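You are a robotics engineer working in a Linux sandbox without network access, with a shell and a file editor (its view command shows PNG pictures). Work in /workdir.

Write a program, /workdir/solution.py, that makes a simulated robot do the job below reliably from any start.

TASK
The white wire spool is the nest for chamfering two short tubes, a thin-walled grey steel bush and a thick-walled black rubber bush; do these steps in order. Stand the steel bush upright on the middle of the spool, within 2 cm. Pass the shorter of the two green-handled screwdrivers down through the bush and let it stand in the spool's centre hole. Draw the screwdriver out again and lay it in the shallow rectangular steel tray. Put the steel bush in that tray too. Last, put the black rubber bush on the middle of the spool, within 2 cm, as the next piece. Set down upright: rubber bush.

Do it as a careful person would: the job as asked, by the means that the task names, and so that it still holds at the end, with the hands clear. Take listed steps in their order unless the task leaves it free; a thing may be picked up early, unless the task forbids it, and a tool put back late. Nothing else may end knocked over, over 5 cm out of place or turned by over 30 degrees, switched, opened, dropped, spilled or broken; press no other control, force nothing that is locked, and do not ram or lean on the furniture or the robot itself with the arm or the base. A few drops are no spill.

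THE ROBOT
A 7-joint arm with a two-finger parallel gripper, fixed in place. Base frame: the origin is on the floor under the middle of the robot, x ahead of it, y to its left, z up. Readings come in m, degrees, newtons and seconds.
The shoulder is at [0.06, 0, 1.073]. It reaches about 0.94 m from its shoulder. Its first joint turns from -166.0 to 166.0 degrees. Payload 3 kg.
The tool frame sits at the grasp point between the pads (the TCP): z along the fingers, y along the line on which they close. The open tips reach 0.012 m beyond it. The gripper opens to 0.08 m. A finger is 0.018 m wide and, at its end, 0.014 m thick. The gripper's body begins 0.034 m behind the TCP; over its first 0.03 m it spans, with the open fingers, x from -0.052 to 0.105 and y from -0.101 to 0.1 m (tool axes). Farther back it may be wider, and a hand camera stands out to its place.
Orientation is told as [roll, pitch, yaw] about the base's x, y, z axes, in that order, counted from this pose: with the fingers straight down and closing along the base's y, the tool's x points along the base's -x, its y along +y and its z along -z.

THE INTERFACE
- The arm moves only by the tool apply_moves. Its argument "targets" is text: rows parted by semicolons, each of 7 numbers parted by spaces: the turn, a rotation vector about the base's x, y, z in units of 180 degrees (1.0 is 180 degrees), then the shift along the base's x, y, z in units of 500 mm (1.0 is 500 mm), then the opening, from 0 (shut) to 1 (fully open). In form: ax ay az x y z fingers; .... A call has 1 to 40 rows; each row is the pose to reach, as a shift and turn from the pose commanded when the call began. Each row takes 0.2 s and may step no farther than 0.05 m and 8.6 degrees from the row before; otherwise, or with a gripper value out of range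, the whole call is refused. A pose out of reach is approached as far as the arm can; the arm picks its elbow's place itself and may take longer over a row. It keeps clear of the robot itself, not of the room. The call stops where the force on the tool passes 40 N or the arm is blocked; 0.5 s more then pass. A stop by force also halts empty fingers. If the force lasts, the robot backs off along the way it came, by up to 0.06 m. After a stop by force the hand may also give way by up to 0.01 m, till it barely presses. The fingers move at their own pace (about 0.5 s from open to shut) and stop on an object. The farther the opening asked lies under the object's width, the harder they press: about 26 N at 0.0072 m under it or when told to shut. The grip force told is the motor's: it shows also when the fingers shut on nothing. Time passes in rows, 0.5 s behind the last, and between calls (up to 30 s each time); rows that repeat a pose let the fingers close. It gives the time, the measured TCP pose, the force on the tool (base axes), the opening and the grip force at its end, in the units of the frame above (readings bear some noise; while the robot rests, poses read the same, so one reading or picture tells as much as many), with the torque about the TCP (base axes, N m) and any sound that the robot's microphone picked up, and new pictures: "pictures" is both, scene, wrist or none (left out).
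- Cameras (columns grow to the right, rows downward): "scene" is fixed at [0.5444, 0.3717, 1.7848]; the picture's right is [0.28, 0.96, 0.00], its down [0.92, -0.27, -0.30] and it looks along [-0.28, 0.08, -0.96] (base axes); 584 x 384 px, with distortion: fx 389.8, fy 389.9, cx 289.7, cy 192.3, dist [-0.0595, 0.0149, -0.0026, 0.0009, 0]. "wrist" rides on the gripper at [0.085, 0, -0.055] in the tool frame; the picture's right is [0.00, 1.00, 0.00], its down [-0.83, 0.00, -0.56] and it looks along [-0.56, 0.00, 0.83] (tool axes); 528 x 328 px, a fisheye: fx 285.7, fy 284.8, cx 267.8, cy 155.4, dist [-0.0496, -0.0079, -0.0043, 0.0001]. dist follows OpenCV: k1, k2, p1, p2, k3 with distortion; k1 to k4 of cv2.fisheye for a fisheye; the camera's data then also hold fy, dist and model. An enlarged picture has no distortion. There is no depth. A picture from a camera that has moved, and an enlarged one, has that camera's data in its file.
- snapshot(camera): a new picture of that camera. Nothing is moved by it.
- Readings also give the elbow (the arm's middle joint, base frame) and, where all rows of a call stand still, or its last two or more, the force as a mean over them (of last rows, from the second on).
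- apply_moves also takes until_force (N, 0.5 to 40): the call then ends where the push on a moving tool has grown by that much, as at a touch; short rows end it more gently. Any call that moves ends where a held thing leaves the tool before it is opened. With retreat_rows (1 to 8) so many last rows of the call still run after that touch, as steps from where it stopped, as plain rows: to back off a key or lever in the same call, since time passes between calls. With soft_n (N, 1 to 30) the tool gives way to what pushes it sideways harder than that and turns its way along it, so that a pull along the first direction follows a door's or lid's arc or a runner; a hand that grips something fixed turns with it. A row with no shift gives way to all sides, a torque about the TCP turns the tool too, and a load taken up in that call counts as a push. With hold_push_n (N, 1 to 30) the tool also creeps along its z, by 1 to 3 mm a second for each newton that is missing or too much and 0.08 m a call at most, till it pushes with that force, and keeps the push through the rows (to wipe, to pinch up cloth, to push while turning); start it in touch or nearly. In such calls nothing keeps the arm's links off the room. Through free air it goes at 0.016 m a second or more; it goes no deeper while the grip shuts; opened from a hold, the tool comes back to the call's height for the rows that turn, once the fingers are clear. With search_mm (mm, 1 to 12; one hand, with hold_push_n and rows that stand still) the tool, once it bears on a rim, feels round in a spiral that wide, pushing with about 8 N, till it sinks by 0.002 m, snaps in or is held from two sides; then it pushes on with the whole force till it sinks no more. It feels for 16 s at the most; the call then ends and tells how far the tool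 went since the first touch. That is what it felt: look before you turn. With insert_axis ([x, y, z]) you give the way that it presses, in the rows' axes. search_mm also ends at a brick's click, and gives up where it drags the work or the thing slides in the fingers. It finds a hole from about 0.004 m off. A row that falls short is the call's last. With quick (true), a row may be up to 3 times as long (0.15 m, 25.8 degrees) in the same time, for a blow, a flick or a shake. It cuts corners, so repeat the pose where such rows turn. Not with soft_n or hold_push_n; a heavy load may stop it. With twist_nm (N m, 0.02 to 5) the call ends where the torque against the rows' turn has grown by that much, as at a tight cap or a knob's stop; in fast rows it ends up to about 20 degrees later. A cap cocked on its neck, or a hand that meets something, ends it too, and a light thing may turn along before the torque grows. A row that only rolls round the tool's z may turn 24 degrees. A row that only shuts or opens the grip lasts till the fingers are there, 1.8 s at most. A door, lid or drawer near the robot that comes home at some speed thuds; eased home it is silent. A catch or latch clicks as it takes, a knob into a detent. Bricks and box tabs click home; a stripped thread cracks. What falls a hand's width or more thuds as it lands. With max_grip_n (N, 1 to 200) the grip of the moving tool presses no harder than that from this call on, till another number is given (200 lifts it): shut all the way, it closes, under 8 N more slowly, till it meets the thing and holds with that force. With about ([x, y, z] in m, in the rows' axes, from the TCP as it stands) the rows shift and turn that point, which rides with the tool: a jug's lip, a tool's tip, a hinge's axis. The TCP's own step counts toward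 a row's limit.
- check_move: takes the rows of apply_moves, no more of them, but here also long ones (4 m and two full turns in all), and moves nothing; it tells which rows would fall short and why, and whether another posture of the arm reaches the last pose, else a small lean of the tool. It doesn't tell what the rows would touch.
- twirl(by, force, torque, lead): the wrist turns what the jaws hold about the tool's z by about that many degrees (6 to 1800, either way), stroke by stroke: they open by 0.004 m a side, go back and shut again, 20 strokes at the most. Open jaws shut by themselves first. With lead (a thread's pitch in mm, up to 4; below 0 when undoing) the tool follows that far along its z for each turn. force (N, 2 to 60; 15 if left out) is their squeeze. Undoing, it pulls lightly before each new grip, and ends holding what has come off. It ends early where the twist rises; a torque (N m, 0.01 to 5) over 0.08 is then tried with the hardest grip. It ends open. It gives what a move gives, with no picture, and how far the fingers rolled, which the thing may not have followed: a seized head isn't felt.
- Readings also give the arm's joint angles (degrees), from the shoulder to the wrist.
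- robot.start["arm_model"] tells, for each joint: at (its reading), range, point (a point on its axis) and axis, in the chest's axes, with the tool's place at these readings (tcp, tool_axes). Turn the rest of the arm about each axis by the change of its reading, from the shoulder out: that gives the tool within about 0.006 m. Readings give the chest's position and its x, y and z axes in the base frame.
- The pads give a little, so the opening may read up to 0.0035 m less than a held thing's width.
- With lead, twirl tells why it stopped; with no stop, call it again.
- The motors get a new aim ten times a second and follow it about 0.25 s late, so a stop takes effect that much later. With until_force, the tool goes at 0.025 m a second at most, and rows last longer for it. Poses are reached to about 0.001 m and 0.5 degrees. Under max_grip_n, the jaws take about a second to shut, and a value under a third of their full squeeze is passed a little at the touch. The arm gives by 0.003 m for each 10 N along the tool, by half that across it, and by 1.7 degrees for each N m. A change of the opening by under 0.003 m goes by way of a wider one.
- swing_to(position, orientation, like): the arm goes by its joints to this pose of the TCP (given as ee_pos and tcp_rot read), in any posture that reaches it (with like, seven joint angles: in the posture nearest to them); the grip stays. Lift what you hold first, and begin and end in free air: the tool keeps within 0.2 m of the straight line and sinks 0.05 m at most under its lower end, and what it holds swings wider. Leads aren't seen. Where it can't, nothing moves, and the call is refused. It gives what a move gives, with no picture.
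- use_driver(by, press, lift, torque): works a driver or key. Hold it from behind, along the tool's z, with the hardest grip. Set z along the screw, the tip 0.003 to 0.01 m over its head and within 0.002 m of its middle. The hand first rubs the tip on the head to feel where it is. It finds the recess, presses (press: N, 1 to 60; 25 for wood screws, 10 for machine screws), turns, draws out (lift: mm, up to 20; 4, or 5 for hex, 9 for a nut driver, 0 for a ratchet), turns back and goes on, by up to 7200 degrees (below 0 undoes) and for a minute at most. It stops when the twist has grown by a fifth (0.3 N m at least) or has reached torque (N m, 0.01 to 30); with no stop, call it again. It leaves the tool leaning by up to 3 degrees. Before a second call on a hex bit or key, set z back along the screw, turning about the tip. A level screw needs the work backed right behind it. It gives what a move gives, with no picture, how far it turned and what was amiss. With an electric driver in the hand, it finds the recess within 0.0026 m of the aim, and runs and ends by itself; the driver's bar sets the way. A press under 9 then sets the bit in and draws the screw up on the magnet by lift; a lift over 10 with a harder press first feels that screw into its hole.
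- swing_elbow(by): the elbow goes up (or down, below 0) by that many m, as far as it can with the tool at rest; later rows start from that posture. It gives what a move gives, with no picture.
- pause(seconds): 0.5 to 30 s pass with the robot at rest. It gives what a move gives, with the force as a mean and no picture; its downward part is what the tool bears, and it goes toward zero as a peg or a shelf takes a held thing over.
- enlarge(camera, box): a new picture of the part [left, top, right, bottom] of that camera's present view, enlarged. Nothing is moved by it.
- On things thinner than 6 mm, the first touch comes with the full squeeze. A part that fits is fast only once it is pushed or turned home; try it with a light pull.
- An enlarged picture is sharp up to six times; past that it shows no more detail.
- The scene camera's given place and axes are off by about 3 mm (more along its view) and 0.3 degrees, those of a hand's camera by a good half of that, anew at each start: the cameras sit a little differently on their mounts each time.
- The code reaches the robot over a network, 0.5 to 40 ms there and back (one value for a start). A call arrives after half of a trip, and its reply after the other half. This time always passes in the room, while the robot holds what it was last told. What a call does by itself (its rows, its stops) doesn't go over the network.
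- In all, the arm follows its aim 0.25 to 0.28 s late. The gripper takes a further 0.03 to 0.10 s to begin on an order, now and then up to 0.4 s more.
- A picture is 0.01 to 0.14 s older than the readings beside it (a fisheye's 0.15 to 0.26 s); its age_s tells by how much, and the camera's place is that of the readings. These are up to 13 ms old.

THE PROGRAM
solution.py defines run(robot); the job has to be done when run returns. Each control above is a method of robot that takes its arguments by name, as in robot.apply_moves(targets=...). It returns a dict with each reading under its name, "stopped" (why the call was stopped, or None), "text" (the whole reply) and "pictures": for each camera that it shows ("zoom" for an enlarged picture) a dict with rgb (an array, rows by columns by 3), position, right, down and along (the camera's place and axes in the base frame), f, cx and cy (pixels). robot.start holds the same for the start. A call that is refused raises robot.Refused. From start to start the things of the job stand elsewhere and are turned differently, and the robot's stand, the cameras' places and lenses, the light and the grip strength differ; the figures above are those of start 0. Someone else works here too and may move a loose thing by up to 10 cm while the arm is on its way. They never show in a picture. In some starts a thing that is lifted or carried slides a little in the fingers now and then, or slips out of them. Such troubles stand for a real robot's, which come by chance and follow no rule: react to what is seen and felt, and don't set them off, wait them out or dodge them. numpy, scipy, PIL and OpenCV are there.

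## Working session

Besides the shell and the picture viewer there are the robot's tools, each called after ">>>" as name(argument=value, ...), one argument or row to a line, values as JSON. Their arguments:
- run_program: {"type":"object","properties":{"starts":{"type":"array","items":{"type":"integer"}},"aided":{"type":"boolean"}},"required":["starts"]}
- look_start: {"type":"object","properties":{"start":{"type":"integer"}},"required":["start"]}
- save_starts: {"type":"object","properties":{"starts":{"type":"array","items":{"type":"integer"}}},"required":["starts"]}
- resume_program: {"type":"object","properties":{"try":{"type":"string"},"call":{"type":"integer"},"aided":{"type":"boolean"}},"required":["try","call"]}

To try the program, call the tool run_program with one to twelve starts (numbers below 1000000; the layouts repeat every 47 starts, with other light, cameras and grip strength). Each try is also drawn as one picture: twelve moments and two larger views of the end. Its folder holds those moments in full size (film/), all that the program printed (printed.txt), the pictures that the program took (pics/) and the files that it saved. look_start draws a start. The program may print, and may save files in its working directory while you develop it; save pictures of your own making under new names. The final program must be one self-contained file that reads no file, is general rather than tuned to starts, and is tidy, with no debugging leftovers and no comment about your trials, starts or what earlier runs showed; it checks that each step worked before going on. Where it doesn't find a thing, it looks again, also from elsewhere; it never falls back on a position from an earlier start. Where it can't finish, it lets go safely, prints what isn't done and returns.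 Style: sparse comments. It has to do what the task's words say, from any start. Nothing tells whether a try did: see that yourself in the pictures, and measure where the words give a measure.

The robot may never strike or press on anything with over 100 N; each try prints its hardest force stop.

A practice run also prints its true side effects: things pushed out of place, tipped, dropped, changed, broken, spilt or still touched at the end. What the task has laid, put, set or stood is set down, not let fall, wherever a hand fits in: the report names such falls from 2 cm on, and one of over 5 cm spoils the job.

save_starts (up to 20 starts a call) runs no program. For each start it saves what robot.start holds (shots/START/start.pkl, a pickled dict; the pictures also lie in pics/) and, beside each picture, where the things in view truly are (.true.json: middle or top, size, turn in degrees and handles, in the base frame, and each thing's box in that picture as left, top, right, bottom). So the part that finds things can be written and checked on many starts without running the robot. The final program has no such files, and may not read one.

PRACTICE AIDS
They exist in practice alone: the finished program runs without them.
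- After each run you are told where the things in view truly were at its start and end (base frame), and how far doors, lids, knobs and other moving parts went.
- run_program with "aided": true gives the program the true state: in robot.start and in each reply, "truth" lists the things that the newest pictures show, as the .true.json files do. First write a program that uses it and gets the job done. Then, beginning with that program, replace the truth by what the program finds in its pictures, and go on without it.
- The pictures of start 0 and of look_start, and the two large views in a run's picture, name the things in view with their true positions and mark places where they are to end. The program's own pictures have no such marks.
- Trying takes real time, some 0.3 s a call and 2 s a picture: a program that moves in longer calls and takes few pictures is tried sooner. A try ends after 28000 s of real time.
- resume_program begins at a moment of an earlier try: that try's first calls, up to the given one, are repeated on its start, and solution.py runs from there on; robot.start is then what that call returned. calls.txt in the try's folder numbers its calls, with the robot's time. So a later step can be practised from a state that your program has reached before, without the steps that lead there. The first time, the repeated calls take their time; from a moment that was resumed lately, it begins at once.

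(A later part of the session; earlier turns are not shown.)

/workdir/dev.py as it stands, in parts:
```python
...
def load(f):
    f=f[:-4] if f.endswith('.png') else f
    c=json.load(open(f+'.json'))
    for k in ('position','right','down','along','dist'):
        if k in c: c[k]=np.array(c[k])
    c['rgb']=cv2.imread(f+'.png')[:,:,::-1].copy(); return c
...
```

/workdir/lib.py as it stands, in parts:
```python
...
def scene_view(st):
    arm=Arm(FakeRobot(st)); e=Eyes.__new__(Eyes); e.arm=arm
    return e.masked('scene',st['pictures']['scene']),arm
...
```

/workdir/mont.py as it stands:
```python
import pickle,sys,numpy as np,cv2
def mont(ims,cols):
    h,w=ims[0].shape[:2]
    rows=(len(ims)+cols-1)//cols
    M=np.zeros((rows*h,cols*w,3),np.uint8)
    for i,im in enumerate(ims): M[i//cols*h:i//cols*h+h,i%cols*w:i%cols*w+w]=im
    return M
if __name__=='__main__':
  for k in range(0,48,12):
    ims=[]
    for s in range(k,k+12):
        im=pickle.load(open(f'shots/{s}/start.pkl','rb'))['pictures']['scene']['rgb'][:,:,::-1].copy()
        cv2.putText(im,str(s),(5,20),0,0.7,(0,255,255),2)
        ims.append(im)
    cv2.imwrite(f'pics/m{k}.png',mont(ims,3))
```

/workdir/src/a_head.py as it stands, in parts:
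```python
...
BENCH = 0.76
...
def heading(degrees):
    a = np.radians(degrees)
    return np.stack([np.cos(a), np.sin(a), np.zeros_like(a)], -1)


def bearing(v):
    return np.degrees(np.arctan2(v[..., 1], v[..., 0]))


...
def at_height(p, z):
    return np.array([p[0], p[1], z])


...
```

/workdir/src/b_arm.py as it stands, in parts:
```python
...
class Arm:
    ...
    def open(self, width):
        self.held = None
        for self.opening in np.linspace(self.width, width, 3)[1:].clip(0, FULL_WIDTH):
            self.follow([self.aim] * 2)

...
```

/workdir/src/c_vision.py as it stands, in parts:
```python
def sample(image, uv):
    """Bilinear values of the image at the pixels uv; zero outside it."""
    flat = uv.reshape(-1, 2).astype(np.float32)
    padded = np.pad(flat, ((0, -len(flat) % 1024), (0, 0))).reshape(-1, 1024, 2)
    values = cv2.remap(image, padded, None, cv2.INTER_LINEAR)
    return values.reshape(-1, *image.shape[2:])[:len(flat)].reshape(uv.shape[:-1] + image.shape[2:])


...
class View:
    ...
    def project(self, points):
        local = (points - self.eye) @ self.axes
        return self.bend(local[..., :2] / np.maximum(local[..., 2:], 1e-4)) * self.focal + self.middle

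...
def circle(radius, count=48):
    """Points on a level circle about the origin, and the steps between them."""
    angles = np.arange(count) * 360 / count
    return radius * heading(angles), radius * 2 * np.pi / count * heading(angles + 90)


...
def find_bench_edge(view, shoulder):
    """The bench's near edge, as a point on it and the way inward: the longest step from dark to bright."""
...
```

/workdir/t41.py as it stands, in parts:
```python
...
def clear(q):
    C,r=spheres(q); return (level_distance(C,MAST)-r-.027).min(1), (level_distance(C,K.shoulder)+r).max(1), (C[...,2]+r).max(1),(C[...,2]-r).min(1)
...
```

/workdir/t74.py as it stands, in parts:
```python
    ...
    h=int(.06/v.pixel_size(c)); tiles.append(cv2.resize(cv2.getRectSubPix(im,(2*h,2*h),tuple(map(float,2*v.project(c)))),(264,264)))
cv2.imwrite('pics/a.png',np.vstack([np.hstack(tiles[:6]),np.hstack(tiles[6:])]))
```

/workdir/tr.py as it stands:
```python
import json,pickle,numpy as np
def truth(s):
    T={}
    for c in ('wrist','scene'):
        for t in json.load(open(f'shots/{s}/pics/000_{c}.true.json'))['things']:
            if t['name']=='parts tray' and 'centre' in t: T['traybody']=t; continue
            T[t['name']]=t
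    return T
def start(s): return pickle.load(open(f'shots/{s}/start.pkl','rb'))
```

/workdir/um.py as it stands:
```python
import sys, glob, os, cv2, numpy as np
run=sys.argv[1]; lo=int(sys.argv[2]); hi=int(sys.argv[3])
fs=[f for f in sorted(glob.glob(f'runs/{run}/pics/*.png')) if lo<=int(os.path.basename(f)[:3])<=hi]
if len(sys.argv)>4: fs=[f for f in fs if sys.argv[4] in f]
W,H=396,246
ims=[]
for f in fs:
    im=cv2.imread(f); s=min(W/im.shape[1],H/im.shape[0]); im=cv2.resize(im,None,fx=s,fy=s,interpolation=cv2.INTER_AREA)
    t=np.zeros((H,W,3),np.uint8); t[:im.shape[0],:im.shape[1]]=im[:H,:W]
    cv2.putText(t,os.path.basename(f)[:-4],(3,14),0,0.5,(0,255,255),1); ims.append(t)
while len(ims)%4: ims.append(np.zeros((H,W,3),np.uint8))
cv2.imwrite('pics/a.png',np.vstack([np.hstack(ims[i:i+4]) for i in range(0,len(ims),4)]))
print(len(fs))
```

```bash
cd /workdir && python um.py 051_start440 0 60 && cat src/c3_map.py | sed -n 1,150p
```

```text
42


def thing_hull(name, thing, margin):
    """Points whose convex hull holds the thing, grown by the margin."""
    if name == 'spool':
        rim, _ = circle(SPOOL_RADIUS + margin, 16)
        return np.vstack([at_height(thing.centre, z) + rim for z in (BENCH, SPOOL_TOP)])
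    if name == 'tray':
        corners = np.array([[1, 1], [1, -1], [-1, 1], [-1, -1]]) * (TRAY_HALF + margin)
        return np.vstack([at_height(thing.centre, z) + corners @ [thing.axis, np.cross(UP, thing.axis)]
                          for z in (BENCH, TRAY_RIM)])
    return np.vstack([centre + (radius + margin) * BALL for centre, radius in zip(*body_spheres(name, thing))])


def signed_distance(mask):
    return (ndimage.distance_transform_edt(~mask) - ndimage.distance_transform_edt(mask)).astype(np.float32)


def tumbled(release, thing):
    """A fallen bush's axis if it skidded a little, then turned a quarter for each side's length that it went on."""
    drift = (thing.centre - release.centre) * [1, 1, 0]
    if upright(release) and not upright(thing):
        drift = (drift @ thing.axis) * thing.axis
    quarters = np.clip((np.linalg.norm(drift) - 0.009) / BUSHES['rubber'].height, 0.1, 4.5)
    return Rotation.from_rotvec(np.cross(UP, unit(drift)) * quarters * np.pi / 2).apply(release.axis)


class BenchMap:
    """Where the bench is bare, and where other things lie or stand on it, from scene pictures."""

    def __init__(self, edge):
        self.edge, self.middle, self.half, self.cell = edge, edge.centre + 0.3 * edge.axis, 0.9, 0.005
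        self.known = self.used = False
        self.to_tall = self.to_used = None

    def add(self, view, things):
        """Fill in what was hidden so far; tell how much of the bench the robot still hides."""
        top = TopView(view, self.middle, self.half, self.cell)
        in_frame = view.frames(view.project(top.points), 4)
        on_bench = self.inward(top.points) > 0.02
        shown = on_bench & view.sees(top.points)
        for name, thing in things.items():
            view.cover(thing_hull(name, thing, 0.018))
        free = on_bench & view.sees(top.points)
        shade = top.log.mean(2)
        bare = np.quantile(shade[free], 0.7)
        for _ in range(2):
            weight = (free & (shade > bare - 0.3)).astype(np.float32)
            total, share = (cv2.GaussianBlur(a, (0, 0), 0.1 / self.cell) for a in (shade * weight, weight))
            bare = total / (share + 1e-6)
        rough = cv2.morphologyEx(cv2.medianBlur(top.log, 3), cv2.MORPH_GRADIENT, disc(1)).max(2)
        odd = free & ((shade < bare - 0.6) | (rough > 0.15))
        used = cv2.morphologyEx(odd.astype(np.uint8), cv2.MORPH_CLOSE, disc(4))
        beyond = on_bench & ~in_frame
        self.mark(np.where(self.known, self.used, ndimage.binary_fill_holes(used | beyond) & (free | beyond)))
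        self.known = self.known | shown
        return np.sum(on_bench & in_frame & ~self.known) * self.cell ** 2

    def mark(self, used):
        tall = cv2.morphologyEx(used.astype(np.uint8), cv2.MORPH_OPEN, disc(0.03 / self.cell)) > 0
        self.used = used
        self.to_tall, self.to_used = self.cell * signed_distance(tall), self.cell * signed_distance(used)

    def vacate(self, hull):
        """Strike out what was taken for clutter where a thing of the job has turned out to be."""
        if np.any(self.known):
            outline = cv2.convexHull(self.cells(hull).round().astype(np.int32))
            self.mark(cv2.fillConvexPoly(self.used.astype(np.uint8), outline, 0) > 0)

    def inward(self, points):
        return (points - self.edge.centre) @ self.edge.axis

    def cells(self, points):
        return (points - self.middle + self.half)[..., :2] / self.cell

    def read(self, grid, points):
        return sample(grid, self.cells(points).clip(0, len(grid) - 1))


class Eyes:
    """Keeps track of where the things are, with the scene camera and the hand camera."""

    def __init__(self, robot, arm):
        self.robot, self.arm = robot, arm
        self.things, self.releases, self.glimpse = {}, {}, None
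        self.mount_error, self.strands = np.zeros(3), NO_POINTS
        self.first_view = self.masked('scene', robot.start['pictures']['scene'])
        self.map = BenchMap(find_bench_edge(self.first_view, arm.kinematics.shoulder))

    def masked(self, camera, picture):
        arm, view = self.arm, View(camera, picture)
        fingers = finger_points(arm.width)
        if camera == 'scene':
            view.cover_spheres(*arm.spheres())
            parts = [1.1 * np.vstack([HAND_POINTS, fingers])]
        else:
            view.eye -= arm.pose.R @ self.mount_error
            parts = [(fingers[fingers[:, 1] * side > 0, None] + 0.0015 * BALL).reshape(-1, 3) for side in (1, -1)]
            parts += [box_points((-0.02, 0.023), (y, y + 0.02), (-0.032, -0.05), 0.05)
                      for y in np.arange(-0.11, 0.11, 0.02)]
        for part in parts:
            view.cover(arm.pose.p + part @ arm.pose.R.T)
        if arm.held:
            centres, radii = body_spheres(arm.held, to_room(arm.pose, arm.in_hand))
            view.cover_spheres(centres, radii + 0.003)
        return view

    def shoot(self, camera='wrist'):
        return self.masked(camera, self.robot.snapshot(camera=camera)['pictures'][camera])

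    def closer(self, view, point):
        """An enlarged picture of the point's surroundings, where the view is too coarse for a bush."""
        if view.pixel_size(point) < 0.0005:
            return view
        size = np.array(view.shade.shape[::-1])
        half = max(0.055 / view.pixel_size(point), size[0] / 12)
        corner = np.clip(view.project(point) - half, 0, size - 2 * half - 1)
        box = [int(value) for value in (*corner, *corner + 2 * half)]
        return self.masked(view.camera, self.robot.enlarge(camera=view.camera, box=box)['pictures']['zoom'])

    def in_range(self, points):
        return (self.map.inward(points) > -0.008) & (level_distance(points, self.arm.kinematics.shoulder) < REACH)

    def bushes(self, view, centre, half, expected=False):
        """The bushes that show near the centre, likeliest first: name and pose."""
        spool = self.things.get('spool')

        def on_bench(points):
            allowed = self.in_range(points)
            if np.any(self.map.known):
                allowed &= self.map.read(self.map.to_tall, points) > -0.01
            if spool:
                sights = (view.eye - points) / (view.eye[2] - points[..., 2:])
                passing = points + sights * (SPOOL_TOP - points[..., 2:])
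                allowed &= level_distance(passing, spool.centre) > SPOOL_RADIUS - 0.005
                allowed &= level_distance(points, spool.centre) > SPOOL_RADIUS - 0.01
            return allowed

        spots = bush_spots(view, centre, half, BENCH, 4 + int(10 * half), on_bench)
        if spool and level_distance(centre, spool.centre) < half + SPOOL_RADIUS:
            spots += bush_spots(view, spool.centre, SPOOL_RADIUS, SPOOL_TOP, 1, lambda points: True)
        trials = [(centre, floor_under(self.things, centre), 0.27)] if expected else []
        trials += [(point, floor if floor == SPOOL_TOP else min(floor_under(self.things, point), TRAY_FLOOR), 0.33)
                   for value, point, floor in sorted(spots, key=lambda spot: -spot[0]) if value > 0.3]
        for point, floor, least in trials:
            close = self.closer(view, point)
            score, name, thing = best_bush(close, point, floor)
            if score > least:
                yield name, Thing(thing.centre, self.top_end(name, thing, close))
```

View /workdir/runs/051_start440/pics/000_scene.png

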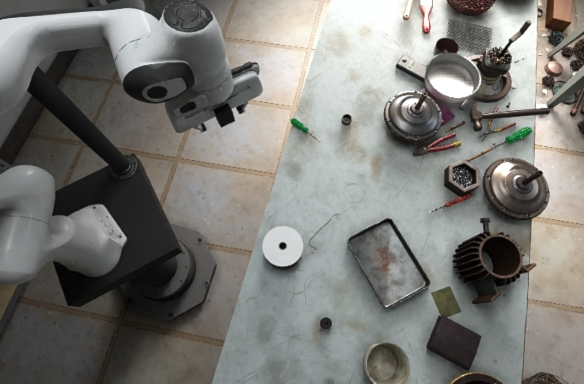

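>>> save_starts(
  starts=[440],
)

```text
shots/440: start.pkl, pics/000_scene.true.json, pics/000_wrist.true.json
```

```bash
cd /workdir && sed -n 1,175p src/c_vision.py; ls *.py | tr '\n' ' '; python - <<'E'
from lib import *
for n in (440,17,64,111):
    v,arm=scene_view(start(n)); e=find_bench_edge(v,arm.kinematics.shoulder); print(n,e.centre,bearing(e.axis),(e.centre-arm.kinematics.shoulder)@e.axis)
E
```

```text
def sample(image, uv):
    """Bilinear values of the image at the pixels uv; zero outside it."""
    flat = uv.reshape(-1, 2).astype(np.float32)
    padded = np.pad(flat, ((0, -len(flat) % 1024), (0, 0))).reshape(-1, 1024, 2)
    values = cv2.remap(image, padded, None, cv2.INTER_LINEAR)
    return values.reshape(-1, *image.shape[2:])[:len(flat)].reshape(uv.shape[:-1] + image.shape[2:])


def disc(radius):
    size = 2 * int(round(radius)) + 1
    return cv2.getStructuringElement(cv2.MORPH_ELLIPSE, (size, size))


def edge_field(image, sigma):
    """Edge direction as a doubled angle, of length near one on the crest of a clear edge."""
    smooth = cv2.GaussianBlur(image, (0, 0), sigma)
    gx, gy = (cv2.Sobel(smooth, cv2.CV_32F, *order) / 8 for order in ((1, 0), (0, 1)))
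    xx, yy, xy = (gx * gx).mean(2), (gy * gy).mean(2), (gx * gy).mean(2)
    size = 2 * int(sigma + 0.8) + 1
    norm = cv2.dilate(xx + yy, np.ones((size, size), np.uint8)) + (0.045 / (sigma + 0.7)) ** 2
    return np.dstack([(xx - yy) / norm, 2 * xy / norm]).astype(np.float32)


class View:
    """One picture, with its camera's model and the part of it that the robot does not cover."""

    def __init__(self, camera, picture):
        self.camera = camera
        self.rgb = picture['rgb'].astype(np.float32)
        self.eye = np.array(picture['position'], float)
        axes = np.column_stack([picture['right'], picture['down'], picture['along']])
        self.axes = Rotation.from_matrix(axes).as_matrix()
        self.focal = np.array([picture['f'], picture.get('fy', picture['f'])])
        self.middle = np.array([picture['cx'], picture['cy']])
        self.dist, self.fisheye = picture.get('dist'), picture.get('model') == 'fisheye'
        self.log = np.log(self.rgb + 12)
        self.shade = cv2.GaussianBlur(self.log.mean(2), (0, 0), 0.7)
        self.clear = np.zeros(self.shade.shape, np.float32)
        self.clear[1:-1, 1:-1] = 1
        if self.fisheye:
            rows, columns = np.indices(self.shade.shape)
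            self.clear[np.hypot(columns - self.middle[0], rows - self.middle[1]) > 0.96 * self.focal[0]] = 0
        self.fields = {}

    def bend(self, xy):
        if self.dist is None:
            return xy
        d, r2 = self.dist, np.sum(xy * xy, -1, keepdims=True)
        if self.fisheye:
            angle = np.arctan(np.sqrt(r2))
            a2 = angle * angle
            return xy * angle * (1 + a2 * (d[0] + a2 * (d[1] + a2 * (d[2] + a2 * d[3])))) / np.sqrt(r2 + 1e-18)
        r2 = np.minimum(r2, 2.0)
        skew = np.array([d[3], d[2]])
        return xy * (1 + r2 * (d[0] + r2 * (d[1] + r2 * d[4])) + 2 * (xy @ skew)[..., None]) + r2 * skew

    def project(self, points):
        local = (points - self.eye) @ self.axes
        return self.bend(local[..., :2] / np.maximum(local[..., 2:], 1e-4)) * self.focal + self.middle

    def rays(self, uv):
        goal = (uv - self.middle) / self.focal
        xy = goal.copy()
        for _ in range(25):
            xy += goal - self.bend(xy)
        return unit(np.concatenate([xy, np.ones_like(xy[..., :1])], -1)) @ self.axes.T

    def pixel_size(self, point):
        return np.linalg.norm(point - self.eye) / self.focal[0]

    def frames(self, uv, margin):
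        return np.all((uv > margin) & (uv < np.array(self.shade.shape[::-1]) - 1 - margin), -1)

    def sees(self, points):
        return sample(self.clear, self.project(points)) > 0.99

    def cover(self, points):
        """Mark the convex body spanned by the points as blocking the view."""
        ahead = points[(points - self.eye) @ self.axes[:, 2] > 0.01]
        if len(ahead) > 2:
            corners = self.project(ahead).clip(-3000, 3000).round().astype(np.int32)
            cv2.fillConvexPoly(self.clear, cv2.convexHull(corners), 0)

    def without(self, points):
        view = copy(self)
        view.clear = self.clear.copy()
        view.cover(points)
        return view

    def cover_spheres(self, centres, radii):
        for centre, radius in zip(centres, radii):
            self.cover(centre + radius * BALL)

    def edges(self, sigma):
        sigma = max(0.7, round(sigma * 2) / 2)
        if sigma not in self.fields:
            self.fields[sigma] = edge_field(self.log, sigma)
        return self.fields[sigma]

    def match(self, points, steps, sigma):
        """For short segments (points, steps): how well an edge runs along each, its length, and whether it shows."""
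        uv = self.project(points)
        along = (self.project(points + 0.1 * steps) - uv) * 10
        length = np.linalg.norm(along, axis=-1) + 1e-9
        x, y = along[..., 0] / length, along[..., 1] / length
        field = sample(self.edges(sigma), uv)
        return field[..., 0] * (y * y - x * x) - field[..., 1] * 2 * x * y, length, sample(self.clear, uv)

    def fit(self, points, steps, sigma):
        """How well edges run along a whole outline, and the share of it in view."""
        match, length, clear = self.match(points, steps, sigma)
        share = length * clear / length.sum(-1, keepdims=True)
        return (match * share).sum(-1) / np.maximum(share.sum(-1), 0.6), share.sum(-1)

    def tone(self, points, quantile=0.5):
        """Log brightness at the visible ones of the points."""
        values = sample(self.shade, self.project(points))[self.sees(points)]
        return np.quantile(values, quantile) if len(values) else np.nan


BALL = unit(box_points((-1, 1), (-1, 1), (-1, 1), 0.9))


class TopView:
    """A square of one level, as a view shows it, resampled on a grid."""

    def __init__(self, view, centre, half, cell):
        ticks = np.arange(-half, half, cell)
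        self.cell = cell
        self.points = centre + np.stack([*np.meshgrid(ticks, ticks), np.zeros((len(ticks),) * 2)], -1)
        uv = view.project(self.points)
        coarse = 0.4 * cell / view.pixel_size(centre)
        self.log = sample(cv2.GaussianBlur(view.log, (0, 0), coarse) if coarse > 0.6 else view.log, uv)
        self.clear = ndimage.binary_erosion(sample(view.clear, uv) > 0.99, iterations=2)
        self.field = edge_field(self.log, 1.0) * self.clear[..., None]

    def response(self, offsets, steps):
        """At each cell, how well edges run along an outline that is laid there."""
        cells = np.round(offsets[:, :2] / self.cell).astype(int)
        reach = np.abs(cells).max()
        kernel = np.zeros((2 * reach + 1, 2 * reach + 1, 2), np.float32)
        x, y = unit(steps)[:, :2].T
        np.add.at(kernel, (cells[:, 1] + reach, cells[:, 0] + reach), np.c_[y * y - x * x, -2 * x * y] / len(x))
        return sum(cv2.filter2D(self.field[..., k], -1, kernel[..., k], borderType=cv2.BORDER_CONSTANT) for k in (0, 1))

    def blur(self, image, size):
        weight = self.clear.astype(np.float32)
        total, share = (cv2.GaussianBlur(a, (0, 0), size / self.cell) for a in (image * weight, weight))
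        return total / (share + 1e-3)

    def peaks(self, score, count, apart):
        top = (score == ndimage.maximum_filter(score, int(apart / self.cell) | 1)) & (score > 0)
        rows, columns = np.nonzero(top)
        order = np.argsort(-score[top])[:count]
        return rows[order], columns[order]


def circle(radius, count=48):
    """Points on a level circle about the origin, and the steps between them."""
    angles = np.arange(count) * 360 / count
    return radius * heading(angles), radius * 2 * np.pi / count * heading(angles + 90)


def climb(score, start, steps, rounds):
    """Pattern search: `score` rates a batch of parameter rows."""
    moves = np.stack(np.meshgrid(*[[0, -1, 1]] * len(start)), -1).reshape(-1, len(start)) * np.array(steps)
    best = np.array(start, float)
    for k in range(rounds):
        for _ in range(6):
            i = np.argmax(score(best + moves / 2 ** k))
            best += moves[i] / 2 ** k
            if i == 0:
                break
base.py chk.py dev.py far.py hv.py kin.py lastrub.py lib.py logv.py mc.py mont.py r415.py sh.py sl2.py sl3.py sl4.py sl5.py slips.py solution.py stood.py summ.py t1.py t10.py t11.py t12.py t13.py t14.py t15.py t16.py t17.py t18.py t19.py t2.py t20.py t21.py t22.py t23.py t24.py t25.py t26.py t27.py t28.py t29.py t3.py t30.py t31.py t32.py t33.py t34.py t35.py t4.py t40.py t41.py t42.py t43.py t44.py t45.py t46.py t47.py t48.py t49.py t5.py t50.py t51.py t52.py t53.py t54.py t55.py t56.py t57.py t58.py t59.py t6.py t60.py t61.py t62.py t63.py t64.py t65.py t66.py t7.py t70.py t71.py t72.py t73.py t74.py t8.py t9.py tidy.py tr.py um.py v1.py 440 [ 0.196 -0.114  0.76 ] -40.0 0.17750000000000002
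17 [0.374 0.319 0.76 ] 45.5 0.4475000000000003
64 [0.384 0.324 0.76 ] 45.0 0.4575000000000003
111 [0.375 0.318 0.76 ] 45.25 0.44750000000000034
```

```bash
cd /workdir && sed -n '/^def find_bench_edge/,/^def [a-z_]*(.*/p' src/c_vision.py | head -60; sed -n 150,300p src/c3_map.py; grep -n "edge\." src/*.py | grep -v "^src/t_" | cut -c1-170; ls runs | wc -l
```

```text
def find_bench_edge(view, shoulder):
    """The bench's near edge, as a point on it and the way inward: the longest step from dark to bright."""
    def steps(angles, distances):
        inward, along = heading(angles)[:, None, None], heading(angles + 90)[:, None, None]
        lines = distances[:, None, None] * inward + np.arange(-0.7, 0.7, 0.01)[:, None] * along
        uv = view.project(at_height(shoulder, BENCH) + lines)
        shade, seen = sample(view.shade, uv), sample(view.clear, uv)
        return (np.tanh((shade[:, 3:] - shade[:, :-3]) / 0.15) * seen[:, 3:] * seen[:, :-3]).sum(2)

    angles, distances = np.arange(-180.0, 180, 1.5), np.arange(0.12, 0.65, 0.005)
    for _ in range(2):
        score = steps(angles, distances)
        i, j = np.unravel_index(np.argmax(score), score.shape)
        angles, i = angles[i] + np.linspace(-1.5, 1.5, 13), 6
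    return Thing(at_height(shoulder, BENCH) + (distances[j] + 0.0075) * heading(angles[i]), heading(angles[i]))


def bush_outline(tube, centres, axes, eye):

    def top_end(self, name, thing, view):
        """The way the bush's top points: as its wall shows, else as it has tumbled or toppled, else as before."""
        toward = facing_end(view, thing)
        shown = top_shows(view, thing.centre, toward) if name == 'steel' and view.camera == 'wrist' else 0
        if abs(shown) > 0.3:
            return toward * np.sign(shown)
        if name in self.releases:
            likely = tumbled(self.releases[name], thing)
        else:
            centre, before = self.things.get(name, thing)
            likely = before + 0.5 * np.cross(np.cross(UP, unit(thing.centre - centre)), before) + 0.1 * UP
        return toward * (1 if toward @ likely >= 0 else -1)

    def propped(self, driver):
        """Whether the screwdriver, lying flat like this, would run into another thing."""
        centres, radii = body_spheres('driver', driver)
        on_spool = level_distance(centres, self.things['spool'].centre) < SPOOL_RADIUS + radii - 0.003
        on_rim = np.abs(tray_distance(self.things['tray'], centres) + 0.002) < radii
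        on_bush = [level_distance(centres, thing.centre) < 0.01 + radii
                   for name, thing in self.things.items() if name in BUSHES]
        return np.any([on_spool, on_rim, *on_bush]) or self.map.read(self.map.to_tall, centres).min() < 0

    def driver(self, view, centre, half):
        fits = []
        for blob in green_blobs(view, centre):
            point = blob_points(blob, BENCH + GRIP_RADIUS).mean(0)
            flat = lying_driver(blob, min(floor_under(self.things, point), TRAY_FLOOR))
            fits.append((*flat, blob, view.camera == 'scene' or not self.propped(flat[1])))
            if 'spool' in self.things:
                fits.append((*standing_driver(blob, self.things['spool']), blob, True))
        fits = [(score, thing, *rest) for score, thing, *rest in fits
                if score > 0.15 and self.in_range(thing.centre) and level_distance(thing.centre, centre) < half]
        if not fits:
            return None
        score, thing, blob, settled = best_fit(fits)
        if view.camera == 'scene':
            return thing
        if settled and score > (0.65 if upright(thing) else 0.78):
            self.glimpse = None
            return thing
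        if self.glimpse and unit(self.glimpse.rays.mean(0)) @ unit(blob.rays.mean(0)) < 0.94:
            score, leaning = leaning_driver([blob, self.glimpse])
            if score > 0.68:
                return leaning
        self.glimpse = blob
        self.things['driver'] = thing
        return None

    def bush(self, name, view, centre, half):
        expected = name in self.things and level_distance(self.things[name].centre, centre) < 0.001
        for kind, thing in self.bushes(view, centre, half, expected):
            if kind == name:
                return thing
            if thing.centre[2] > SPOOL_TOP:
                self.things[kind] = thing
        return self.bush_by_spool(name, view, centre, half) if 'spool' in self.things else None

    def bush_by_spool(self, name, view, centre, half):
        """The bush where it lies so near the spool that part of its outline is lost against the winding."""
        spool, tube = self.things['spool'], BUSHES[name]
        view = view.without(thing_hull('spool', spool, 0.0))

        def allowed(points):
            apart = [level_distance(points, thing.centre) > (SPOOL_RADIUS if other == 'spool' else 0.025)
                     for other, thing in self.things.items() if other != name]
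            return np.all(apart, 0) & (level_distance(points, centre) < half)

        spots = bush_spots(view, spool.centre, SPOOL_RADIUS + 0.025, BENCH, 2, allowed)
        fits = [fit_bush(view, tube, point, BENCH, lying) for _, point, _ in spots for lying in (False, True)]
        score, thing = best_fit([(0.0, None)] + [(bush_score(view, tube, fit), fit) for fit in fits])
        return Thing(thing.centre, self.top_end(name, thing, view)) if score > 0.29 else None

    def find(self, name, view, centre, half):
        """Look for the thing within `half` of the centre, and note where it is."""
        if name in BUSHES:
            thing = self.bush(name, view, centre, half)
        elif name == 'driver':
            thing = self.driver(view, centre, half)
        else:
            fits = (find_spool if name == 'spool' else find_tray)(view, centre, half)
            least = 0.45 if name == 'tray' else 0.62 if view.camera == 'scene' else 0.33
            thing = next((fit for score, fit in fits if score > least and self.map.inward(fit.centre) > 0
                          and level_distance(fit.centre, centre) < half), None)
        if thing is None:
            return False
        if name not in LOOSE:
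            self.map.vacate(thing_hull(name, thing, 0.018))
            before = self.things.get(name, thing)
            for other, (centre, axis) in self.things.items():
                if other in LOOSE and floor_under({name: before}, centre) > BENCH:
                    self.things[other] = Thing(centre + thing.centre - before.centre, axis)
        self.things[name] = thing
        return True

    def survey(self, view, names):
        """Look for the things all over the bench; tell which were not found."""
        middle, half = self.map.middle, self.map.half
        missing = [name for name in names if name not in BUSHES and not self.find(name, view, middle, half)]
        bushes = [name for name in names if name in BUSHES]
        for name, thing in self.bushes(view, middle, half) if bushes else ():
            if name in bushes:
                bushes.remove(name)
                self.things[name] = thing
            if not bushes:
                break
        return missing + bushes

    def still_there(self, name, view):
        centre, axis = self.things[name]
        if name == 'spool':
            return self.find(name, view, centre, 0.015)
        return tray_fit(view, rows_around(centre, bearing(axis), 0.004, 5, 1), 1.0, 0.15).max() > 0.45

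    def note_wire(self, name, view):
        """Note where the spool's loose wire runs near the thing."""
        thing, self.strands = self.things[name], NO_POINTS
        from_spool = level_distance(thing.centre, self.things['spool'].centre)
        if from_spool > WIRE_REACH or name == 'driver' and upright(thing):
            return
        if name in BUSHES:
            grown = BUSHES[name]._replace(outer=BUSHES[name].outer + 0.0007)
            view.cover(bush_outline(grown, thing.centre[None], thing.axis[None], view.eye)[0][0][0])
        centres, radii = body_spheres('driver', self.things['driver'])
        view.cover_spheres(centres, radii + 0.003)
        view.cover(thing_hull('spool', self.things['spool'], 0.002))
        self.strands = find_strands(view, thing.centre)

    def learn_mount(self, sightings):
        """From sightings (centre, view, tool axes) of the spool, work out the hand camera's offset on its mount."""
        A, b = [0.25 * np.eye(5)[2:]], [np.zeros(3)]
        for centre, view, R in sightings:
            slope = (view.eye - centre)[:2] / (centre - view.eye)[2]
            A += [np.c_[np.eye(2), np.c_[np.eye(2), slope] @ R], 0.5 * np.r_[0, 0, R[2]][None]]
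            b += [centre[:2], [0.5 * (spool_height(view, centre) - SPOOL_TOP)]]
        A, b = np.vstack(A), np.concatenate(b)
        x = np.linalg.lstsq(A, b, rcond=None)[0]
        if np.abs(A @ x - b).max() > 0.0018:
            return None
        self.mount_error += x[2:]
        return x[:2]

    def collar(self, view):
        return collar_place(view, to_room(self.arm.pose, self.arm.in_hand))

    def check_grip(self, view):
        """Keep up with a held screwdriver that has slid along its axis."""
        centre, axis = self.arm.in_hand
        collar = self.collar(view) if self.arm.held == 'driver' and axis[0] > 0 and axis[2] > -0.1 else None
        if collar is not None and abs(collar - COLLAR) > 0.002:
            self.arm.in_hand = Thing(centre + (collar - COLLAR) * axis, axis)
src/c3_map.py:32:        self.edge, self.middle, self.half, self.cell = edge, edge.centre + 0.3 * edge.axis, 0.9, 0.005
src/c3_map.py:71:        return (points - self.edge.centre) @ self.edge.axis
src/c_vision.py:17:    """Edge direction as a doubled angle, of length near one on the crest of a clear edge."""
src/d_job.py:133:            p += inward[:, None] * self.map.edge.axis
src/d_job.py:188:        azimuth = bearing(self.map.edge.axis) + side * 55
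src/d_job.py:314:        first = np.sign(np.cross(eyes.map.edge.axis, self.arm.pose.p - self.arm.kinematics.shoulder)[2]) or 1
src/d_job.py:323:        along = np.cross(UP, eyes.map.edge.axis)
src/d_job.py:326:            target = eyes.map.edge.centre + u * along + v * eyes.map.edge.axis
293
```

>>> save_starts(
  starts=[1000,1001,1002,1003,1004,1005,1006,1007,1008,1009,1010,1011,1012,1013,1014,1015,1016,1017,1018,1019],
)

```text
shots/1000: start.pkl, pics/000_scene.true.json, pics/000_wrist.true.json
shots/1001: start.pkl, pics/000_scene.true.json, pics/000_wrist.true.json
shots/1002: start.pkl, pics/000_scene.true.json, pics/000_wrist.true.json
shots/1003: start.pkl, pics/000_scene.true.json, pics/000_wrist.true.json
shots/1004: start.pkl, pics/000_scene.true.json, pics/000_wrist.true.json
shots/1005: start.pkl, pics/000_scene.true.json, pics/000_wrist.true.json
shots/1006: start.pkl, pics/000_scene.true.json, pics/000_wrist.true.json
shots/1007: start.pkl, pics/000_scene.true.json, pics/000_wrist.true.json
shots/1008: start.pkl, pics/000_scene.true.json, pics/000_wrist.true.json
shots/1009: start.pkl, pics/000_scene.true.json, pics/000_wrist.true.json
shots/1010: start.pkl, pics/000_scene.true.json, pics/000_wrist.true.json
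shots/1011: start.pkl, pics/000_scene.true.json, pics/000_wrist.true.json
shots/1012: start.pkl, pics/000_scene.true.json, pics/000_wrist.true.json
shots/1013: start.pkl, pics/000_scene.true.json, pics/000_wrist.true.json
shots/1014: start.pkl, pics/000_scene.true.json, pics/000_wrist.true.json
shots/1015: start.pkl, pics/000_scene.true.json, pics/000_wrist.true.json
shots/1016: start.pkl, pics/000_scene.true.json, pics/000_wrist.true.json
shots/1017: start.pkl, pics/000_scene.true.json, pics/000_wrist.true.json
shots/1018: start.pkl, pics/000_scene.true.json, pics/000_wrist.true.json
shots/1019: start.pkl, pics/000_scene.true.json, pics/000_wrist.true.json
```

>>> save_starts(
  starts=[1020,1021,1022,1023,1024,1025,1026,1027,1028,1029,1030,1031,1032,1033,1034,1035,1036,1037,1038,1039],
)

```text
shots/1020: start.pkl, pics/000_scene.true.json, pics/000_wrist.true.json
shots/1021: start.pkl, pics/000_scene.true.json, pics/000_wrist.true.json
shots/1022: start.pkl, pics/000_scene.true.json, pics/000_wrist.true.json
shots/1023: start.pkl, pics/000_scene.true.json, pics/000_wrist.true.json
shots/1024: start.pkl, pics/000_scene.true.json, pics/000_wrist.true.json
shots/1025: start.pkl, pics/000_scene.true.json, pics/000_wrist.true.json
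shots/1026: start.pkl, pics/000_scene.true.json, pics/000_wrist.true.json
shots/1027: start.pkl, pics/000_scene.true.json, pics/000_wrist.true.json
shots/1028: start.pkl, pics/000_scene.true.json, pics/000_wrist.true.json
shots/1029: start.pkl, pics/000_scene.true.json, pics/000_wrist.true.json
shots/1030: start.pkl, pics/000_scene.true.json, pics/000_wrist.true.json
shots/1031: start.pkl, pics/000_scene.true.json, pics/000_wrist.true.json
shots/1032: start.pkl, pics/000_scene.true.json, pics/000_wrist.true.json
shots/1033: start.pkl, pics/000_scene.true.json, pics/000_wrist.true.json
shots/1034: start.pkl, pics/000_scene.true.json, pics/000_wrist.true.json
shots/1035: start.pkl, pics/000_scene.true.json, pics/000_wrist.true.json
shots/1036: start.pkl, pics/000_scene.true.json, pics/000_wrist.true.json
shots/1037: start.pkl, pics/000_scene.true.json, pics/000_wrist.true.json
shots/1038: start.pkl, pics/000_scene.true.json, pics/000_wrist.true.json
shots/1039: start.pkl, pics/000_scene.true.json, pics/000_wrist.true.json
```

>>> save_starts(
  starts=[1040,1041,1042,1043,1044,1045,1046,1047,1048,1049,1050,1051,1052,1053,1054,1055,1056,1057,1058,1059],
)

```text
shots/1040: start.pkl, pics/000_scene.true.json, pics/000_wrist.true.json
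shots/1041: start.pkl, pics/000_scene.true.json, pics/000_wrist.true.json
shots/1042: start.pkl, pics/000_scene.true.json, pics/000_wrist.true.json
shots/1043: start.pkl, pics/000_scene.true.json, pics/000_wrist.true.json
shots/1044: start.pkl, pics/000_scene.true.json, pics/000_wrist.true.json
shots/1045: start.pkl, pics/000_scene.true.json, pics/000_wrist.true.json
shots/1046: start.pkl, pics/000_scene.true.json, pics/000_wrist.true.json
shots/1047: start.pkl, pics/000_scene.true.json, pics/000_wrist.true.json
shots/1048: start.pkl, pics/000_scene.true.json, pics/000_wrist.true.json
shots/1049: start.pkl, pics/000_scene.true.json, pics/000_wrist.true.json
shots/1050: start.pkl, pics/000_scene.true.json, pics/000_wrist.true.json
shots/1051: start.pkl, pics/000_scene.true.json, pics/000_wrist.true.json
shots/1052: start.pkl, pics/000_scene.true.json, pics/000_wrist.true.json
shots/1053: start.pkl, pics/000_scene.true.json, pics/000_wrist.true.json
shots/1054: start.pkl, pics/000_scene.true.json, pics/000_wrist.true.json
shots/1055: start.pkl, pics/000_scene.true.json, pics/000_wrist.true.json
shots/1056: start.pkl, pics/000_scene.true.json, pics/000_wrist.true.json
shots/1057: start.pkl, pics/000_scene.true.json, pics/000_wrist.true.json
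shots/1058: start.pkl, pics/000_scene.true.json, pics/000_wrist.true.json
shots/1059: start.pkl, pics/000_scene.true.json, pics/000_wrist.true.json
```

>>> save_starts(
  starts=[1060,1061,1062,1063,1064,1065,1066,1067,1068,1069,1070,1071,1072,1073,1074,1075,1076,1077,1078,1079],
)

```text
shots/1060: start.pkl, pics/000_scene.true.json, pics/000_wrist.true.json
shots/1061: start.pkl, pics/000_scene.true.json, pics/000_wrist.true.json
shots/1062: start.pkl, pics/000_scene.true.json, pics/000_wrist.true.json
shots/1063: start.pkl, pics/000_scene.true.json, pics/000_wrist.true.json
shots/1064: start.pkl, pics/000_scene.true.json, pics/000_wrist.true.json
shots/1065: start.pkl, pics/000_scene.true.json, pics/000_wrist.true.json
shots/1066: start.pkl, pics/000_scene.true.json, pics/000_wrist.true.json
shots/1067: start.pkl, pics/000_scene.true.json, pics/000_wrist.true.json
shots/1068: start.pkl, pics/000_scene.true.json, pics/000_wrist.true.json
shots/1069: start.pkl, pics/000_scene.true.json, pics/000_wrist.true.json
shots/1070: start.pkl, pics/000_scene.true.json, pics/000_wrist.true.json
shots/1071: start.pkl, pics/000_scene.true.json, pics/000_wrist.true.json
shots/1072: start.pkl, pics/000_scene.true.json, pics/000_wrist.true.json
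shots/1073: start.pkl, pics/000_scene.true.json, pics/000_wrist.true.json
shots/1074: start.pkl, pics/000_scene.true.json, pics/000_wrist.true.json
shots/1075: start.pkl, pics/000_scene.true.json, pics/000_wrist.true.json
shots/1076: start.pkl, pics/000_scene.true.json, pics/000_wrist.true.json
shots/1077: start.pkl, pics/000_scene.true.json, pics/000_wrist.true.json
shots/1078: start.pkl, pics/000_scene.true.json, pics/000_wrist.true.json
shots/1079: start.pkl, pics/000_scene.true.json, pics/000_wrist.true.json
```

>>> save_starts(
  starts=[1080,1081,1082,1083,1084,1085,1086,1087,1088,1089,1090,1091,1092,1093,1094,1095,1096,1097,1098,1099],
)

```text
shots/1080: start.pkl, pics/000_scene.true.json, pics/000_wrist.true.json
shots/1081: start.pkl, pics/000_scene.true.json, pics/000_wrist.true.json
shots/1082: start.pkl, pics/000_scene.true.json, pics/000_wrist.true.json
shots/1083: start.pkl, pics/000_scene.true.json, pics/000_wrist.true.json
shots/1084: start.pkl, pics/000_scene.true.json, pics/000_wrist.true.json
shots/1085: start.pkl, pics/000_scene.true.json, pics/000_wrist.true.json
shots/1086: start.pkl, pics/000_scene.true.json, pics/000_wrist.true.json
shots/1087: start.pkl, pics/000_scene.true.json, pics/000_wrist.true.json
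shots/1088: start.pkl, pics/000_scene.true.json, pics/000_wrist.true.json
shots/1089: start.pkl, pics/000_scene.true.json, pics/000_wrist.true.json
shots/1090: start.pkl, pics/000_scene.true.json, pics/000_wrist.true.json
shots/1091: start.pkl, pics/000_scene.true.json, pics/000_wrist.true.json
shots/1092: start.pkl, pics/000_scene.true.json, pics/000_wrist.true.json
shots/1093: start.pkl, pics/000_scene.true.json, pics/000_wrist.true.json
shots/1094: start.pkl, pics/000_scene.true.json, pics/000_wrist.true.json
shots/1095: start.pkl, pics/000_scene.true.json, pics/000_wrist.true.json
shots/1096: start.pkl, pics/000_scene.true.json, pics/000_wrist.true.json
shots/1097: start.pkl, pics/000_scene.true.json, pics/000_wrist.true.json
shots/1098: start.pkl, pics/000_scene.true.json, pics/000_wrist.true.json
shots/1099: start.pkl, pics/000_scene.true.json, pics/000_wrist.true.json
```

```bash
cd /workdir && cat runs/051_start440/pics/000_scene.json | head -c 600; python - <<'E'
from lib import *
a,b=start(17),start(440)
print({k:a[k] for k in('joint angles','ee_pos')},{k:b[k] for k in('joint angles','ee_pos')})
print({k:v for k,v in b['pictures']['scene'].items() if k!='rgb'})
print(len({d.split('start')[1] for d in glob.glob('runs/*_start*')}))
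E
```

```text
{"position": [0.5143, 0.4073, 1.7856], "right": [0.4949, 0.8689, 0.0], "down": [0.8148, -0.4641, -0.3474], "along": [-0.3019, 0.1719, -0.9377], "f": 361.4, "cx": 289.7, "cy": 192.3, "fy": 361.5, "dist": [-0.0595, 0.0149, -0.0026, 0.0009, 0], "model": "radial", "age_s": 0.057}{'joint angles': [65.2, -8.0, 42.8, 121.0, 6.0, 65.0, 105.2], 'ee_pos': [-0.1156, 0.4903, 1.0996]} {'joint angles': [62.5, -14.0, 24.9, 127.0, 6.4, 65.9, 84.1], 'ee_pos': [0.0672, 0.4831, 1.1088]}
{'position': array([0.514, 0.407, 1.786]), 'right': array([0.495, 0.869, 0.   ]), 'down': array([ 0.815, -0.464, -0.347]), 'along': array([-0.302,  0.172, -0.938]), 'f': 361.4, 'cx': 289.7, 'cy': 192.3, 'fy': 361.5, 'dist': array([-0.059,  0.015, -0.003,  0.001,  0.   ]), 'model': 'radial', 'age_s': 0.057}
214
```

```bash
cd /workdir && cat > edge1.py <<'E'
from lib import *
import os
S=np.array([.06,0,1.073]); ids=sorted(int(d) for d in os.listdir('shots'))
angles,distances=np.arange(-180.0,180,1.5),np.arange(.12,.65,.005)
def fields(view):
    log=cv2.GaussianBlur(view.log,(0,0),.7)
    inward,along=heading(angles)[:,None,None],heading(angles+90)[:,None,None]
    uv=view.project(at_height(S,BENCH)+distances[:,None,None]*inward+np.arange(-.7,.7,.01)[:,None]*along)
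    c,seen=sample(log,uv),sample(view.clear,uv); d=c[:,3:]-c[:,:-3]
    return d.mean(-1),d[...,1:].mean(-1)-d[...,0],seen[:,3:]*seen[:,:-3]
V={'old':lambda s,c:np.tanh(s/.15),'chroma':lambda s,c:np.tanh(c/.06),'sum':lambda s,c:.5*np.tanh(s/.15)+.5*np.tanh(c/.06),
   'sum2':lambda s,c:.3*np.tanh(s/.15)+.7*np.tanh(c/.06),'joint':lambda s,c:np.tanh(s/.4+c/.06),'c10':lambda s,c:np.tanh(c/.1)}
out={}
for n in ids[int(sys.argv[1])::2]:
    v,arm=scene_view(start(n)); s,c,w=fields(v); out[n]={k:(f(s,c)*w).sum(2).astype(np.float32) for k,f in V.items()}
pickle.dump(out,open(f'/tmp/edge{sys.argv[1]}.pkl','wb'))
E
cat > edge2.py <<'E'
import pickle,numpy as np
O={**pickle.load(open('/tmp/edge0.pkl','rb')),**pickle.load(open('/tmp/edge1.pkl','rb'))}
angles,distances=np.arange(-180.0,180,1.5),np.arange(.12,.65,.005)[:-3]
pk=lambda a:np.unravel_index(np.argmax(a),a.shape)
ref={L:np.median([pk(O[n]['sum']) for n in O if n%47==L],0) for L in range(47)}
print(sorted({(float(angles[int(r[0])]),round(float(distances[int(r[1])]),2)) for r in ref.values()}))
for k in O[0]:
    rows=[]
    for n,o in O.items():
        a=o[k]; i,j=ref[n%47]; I,J=np.indices(a.shape); near=(abs(I-i)<=1)&(abs(J-j)<=3); far=(abs(I-i)>4)|(abs(J-j)>8)
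        p=pk(a); rows.append((a[near].max()/a[far].max(),n,a[near].max(),abs(p[0]-i),abs(p[1]-j)))
    rows.sort(); r=np.array(rows)
    print(k,'worst ratios',[(n,round(float(q),2)) for q,n,*_ in rows[:7]],'median %.1f'%np.median(r[:,0]),'off>1:',int((r[:,3]>1).sum()),'dist>2:',int((r[:,4]>2).sum()))
E
time (OMP_NUM_THREADS=1 python edge1.py 0 & OMP_NUM_THREADS=1 python edge1.py 1; wait); python edge2.py
```

```text
[(0.0, 0.32), (0.0, 0.33), (0.0, 0.37), (0.0, 0.38), (0.0, 0.42), (45.0, 0.34), (45.0, 0.35), (45.0, 0.39), (45.0, 0.4), (45.0, 0.43), (45.0, 0.44), (45.0, 0.45)]
old worst ratios [(440, 0.85), (1069, 0.88), (1002, 0.93), (1089, 0.97), (1036, 0.98), (1096, 0.98), (1032, 1.01)] median 1.8 off>1: 7 dist>2: 8
chroma worst ratios [(52, 0.49), (1089, 0.65), (1012, 0.69), (99, 0.74), (57, 0.75), (1032, 0.76), (1002, 0.77)] median 1.4 off>1: 28 dist>2: 30
sum worst ratios [(1089, 0.79), (1002, 0.86), (1032, 0.89), (1036, 0.9), (1069, 0.95), (1060, 0.98), (52, 0.99)] median 1.6 off>1: 7 dist>2: 9
sum2 worst ratios [(1089, 0.73), (52, 0.76), (1002, 0.82), (1032, 0.84), (1036, 0.86), (1012, 0.89), (1060, 0.91)] median 1.5 off>1: 15 dist>2: 16
joint worst ratios [(1089, 0.82), (1032, 0.83), (1002, 0.85), (1036, 0.86), (1003, 0.91), (26, 0.92), (1060, 0.94)] median 1.6 off>1: 8 dist>2: 12
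c10 worst ratios [(52, 0.48), (1012, 0.67), (1089, 0.7), (99, 0.71), (1001, 0.71), (1002, 0.72), (1006, 0.72)] median 1.4 off>1: 31 dist>2: 32
real	1m24.419s
user	2m20.328s
sys	0m20.358s
```

```bash
cd /workdir && cat > edge3.py <<'E'
from lib import *
O={**pickle.load(open('/tmp/edge0.pkl','rb')),**pickle.load(open('/tmp/edge1.pkl','rb'))}
S=np.array([.06,0,.76]); angles,distances=np.arange(-180.0,180,1.5),np.arange(.12,.65,.005)[:-3]+.0075
pk=lambda a:np.unravel_index(np.argmax(a),a.shape)
ims=[]
for n in map(int,sys.argv[1:]):
    v,arm=scene_view(start(n)); im=(v.rgb*(.6+.4*v.clear[...,None]))[:,:,::-1].astype(np.uint8).copy()
    ref=np.median([pk(O[m]['sum']) for m in O if m%47==n%47],0).astype(int)
    for (i,j),col in ((ref,(0,255,0)),(pk(O[n]['old']),(0,0,255))):
        for u in v.project(S+distances[j]*heading(angles[i])+np.arange(-.7,.7,.04)[:,None]*heading(angles[i]+90)): cv2.circle(im,(int(u[0]),int(u[1])),2,col,-1)
    cv2.putText(im,str(n),(5,22),0,.8,(0,255,255),2); ims.append(cv2.resize(im,(467,307),interpolation=cv2.INTER_AREA))
while len(ims)%3: ims.append(ims[0]*0)
cv2.imwrite('pics/a.png',np.vstack([np.hstack(ims[i:i+3]) for i in range(0,len(ims),3)]))
E
python edge3.py 440 1069 1002 1089 1036 1096 1032 52 1012
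```

```text
(no output)
```

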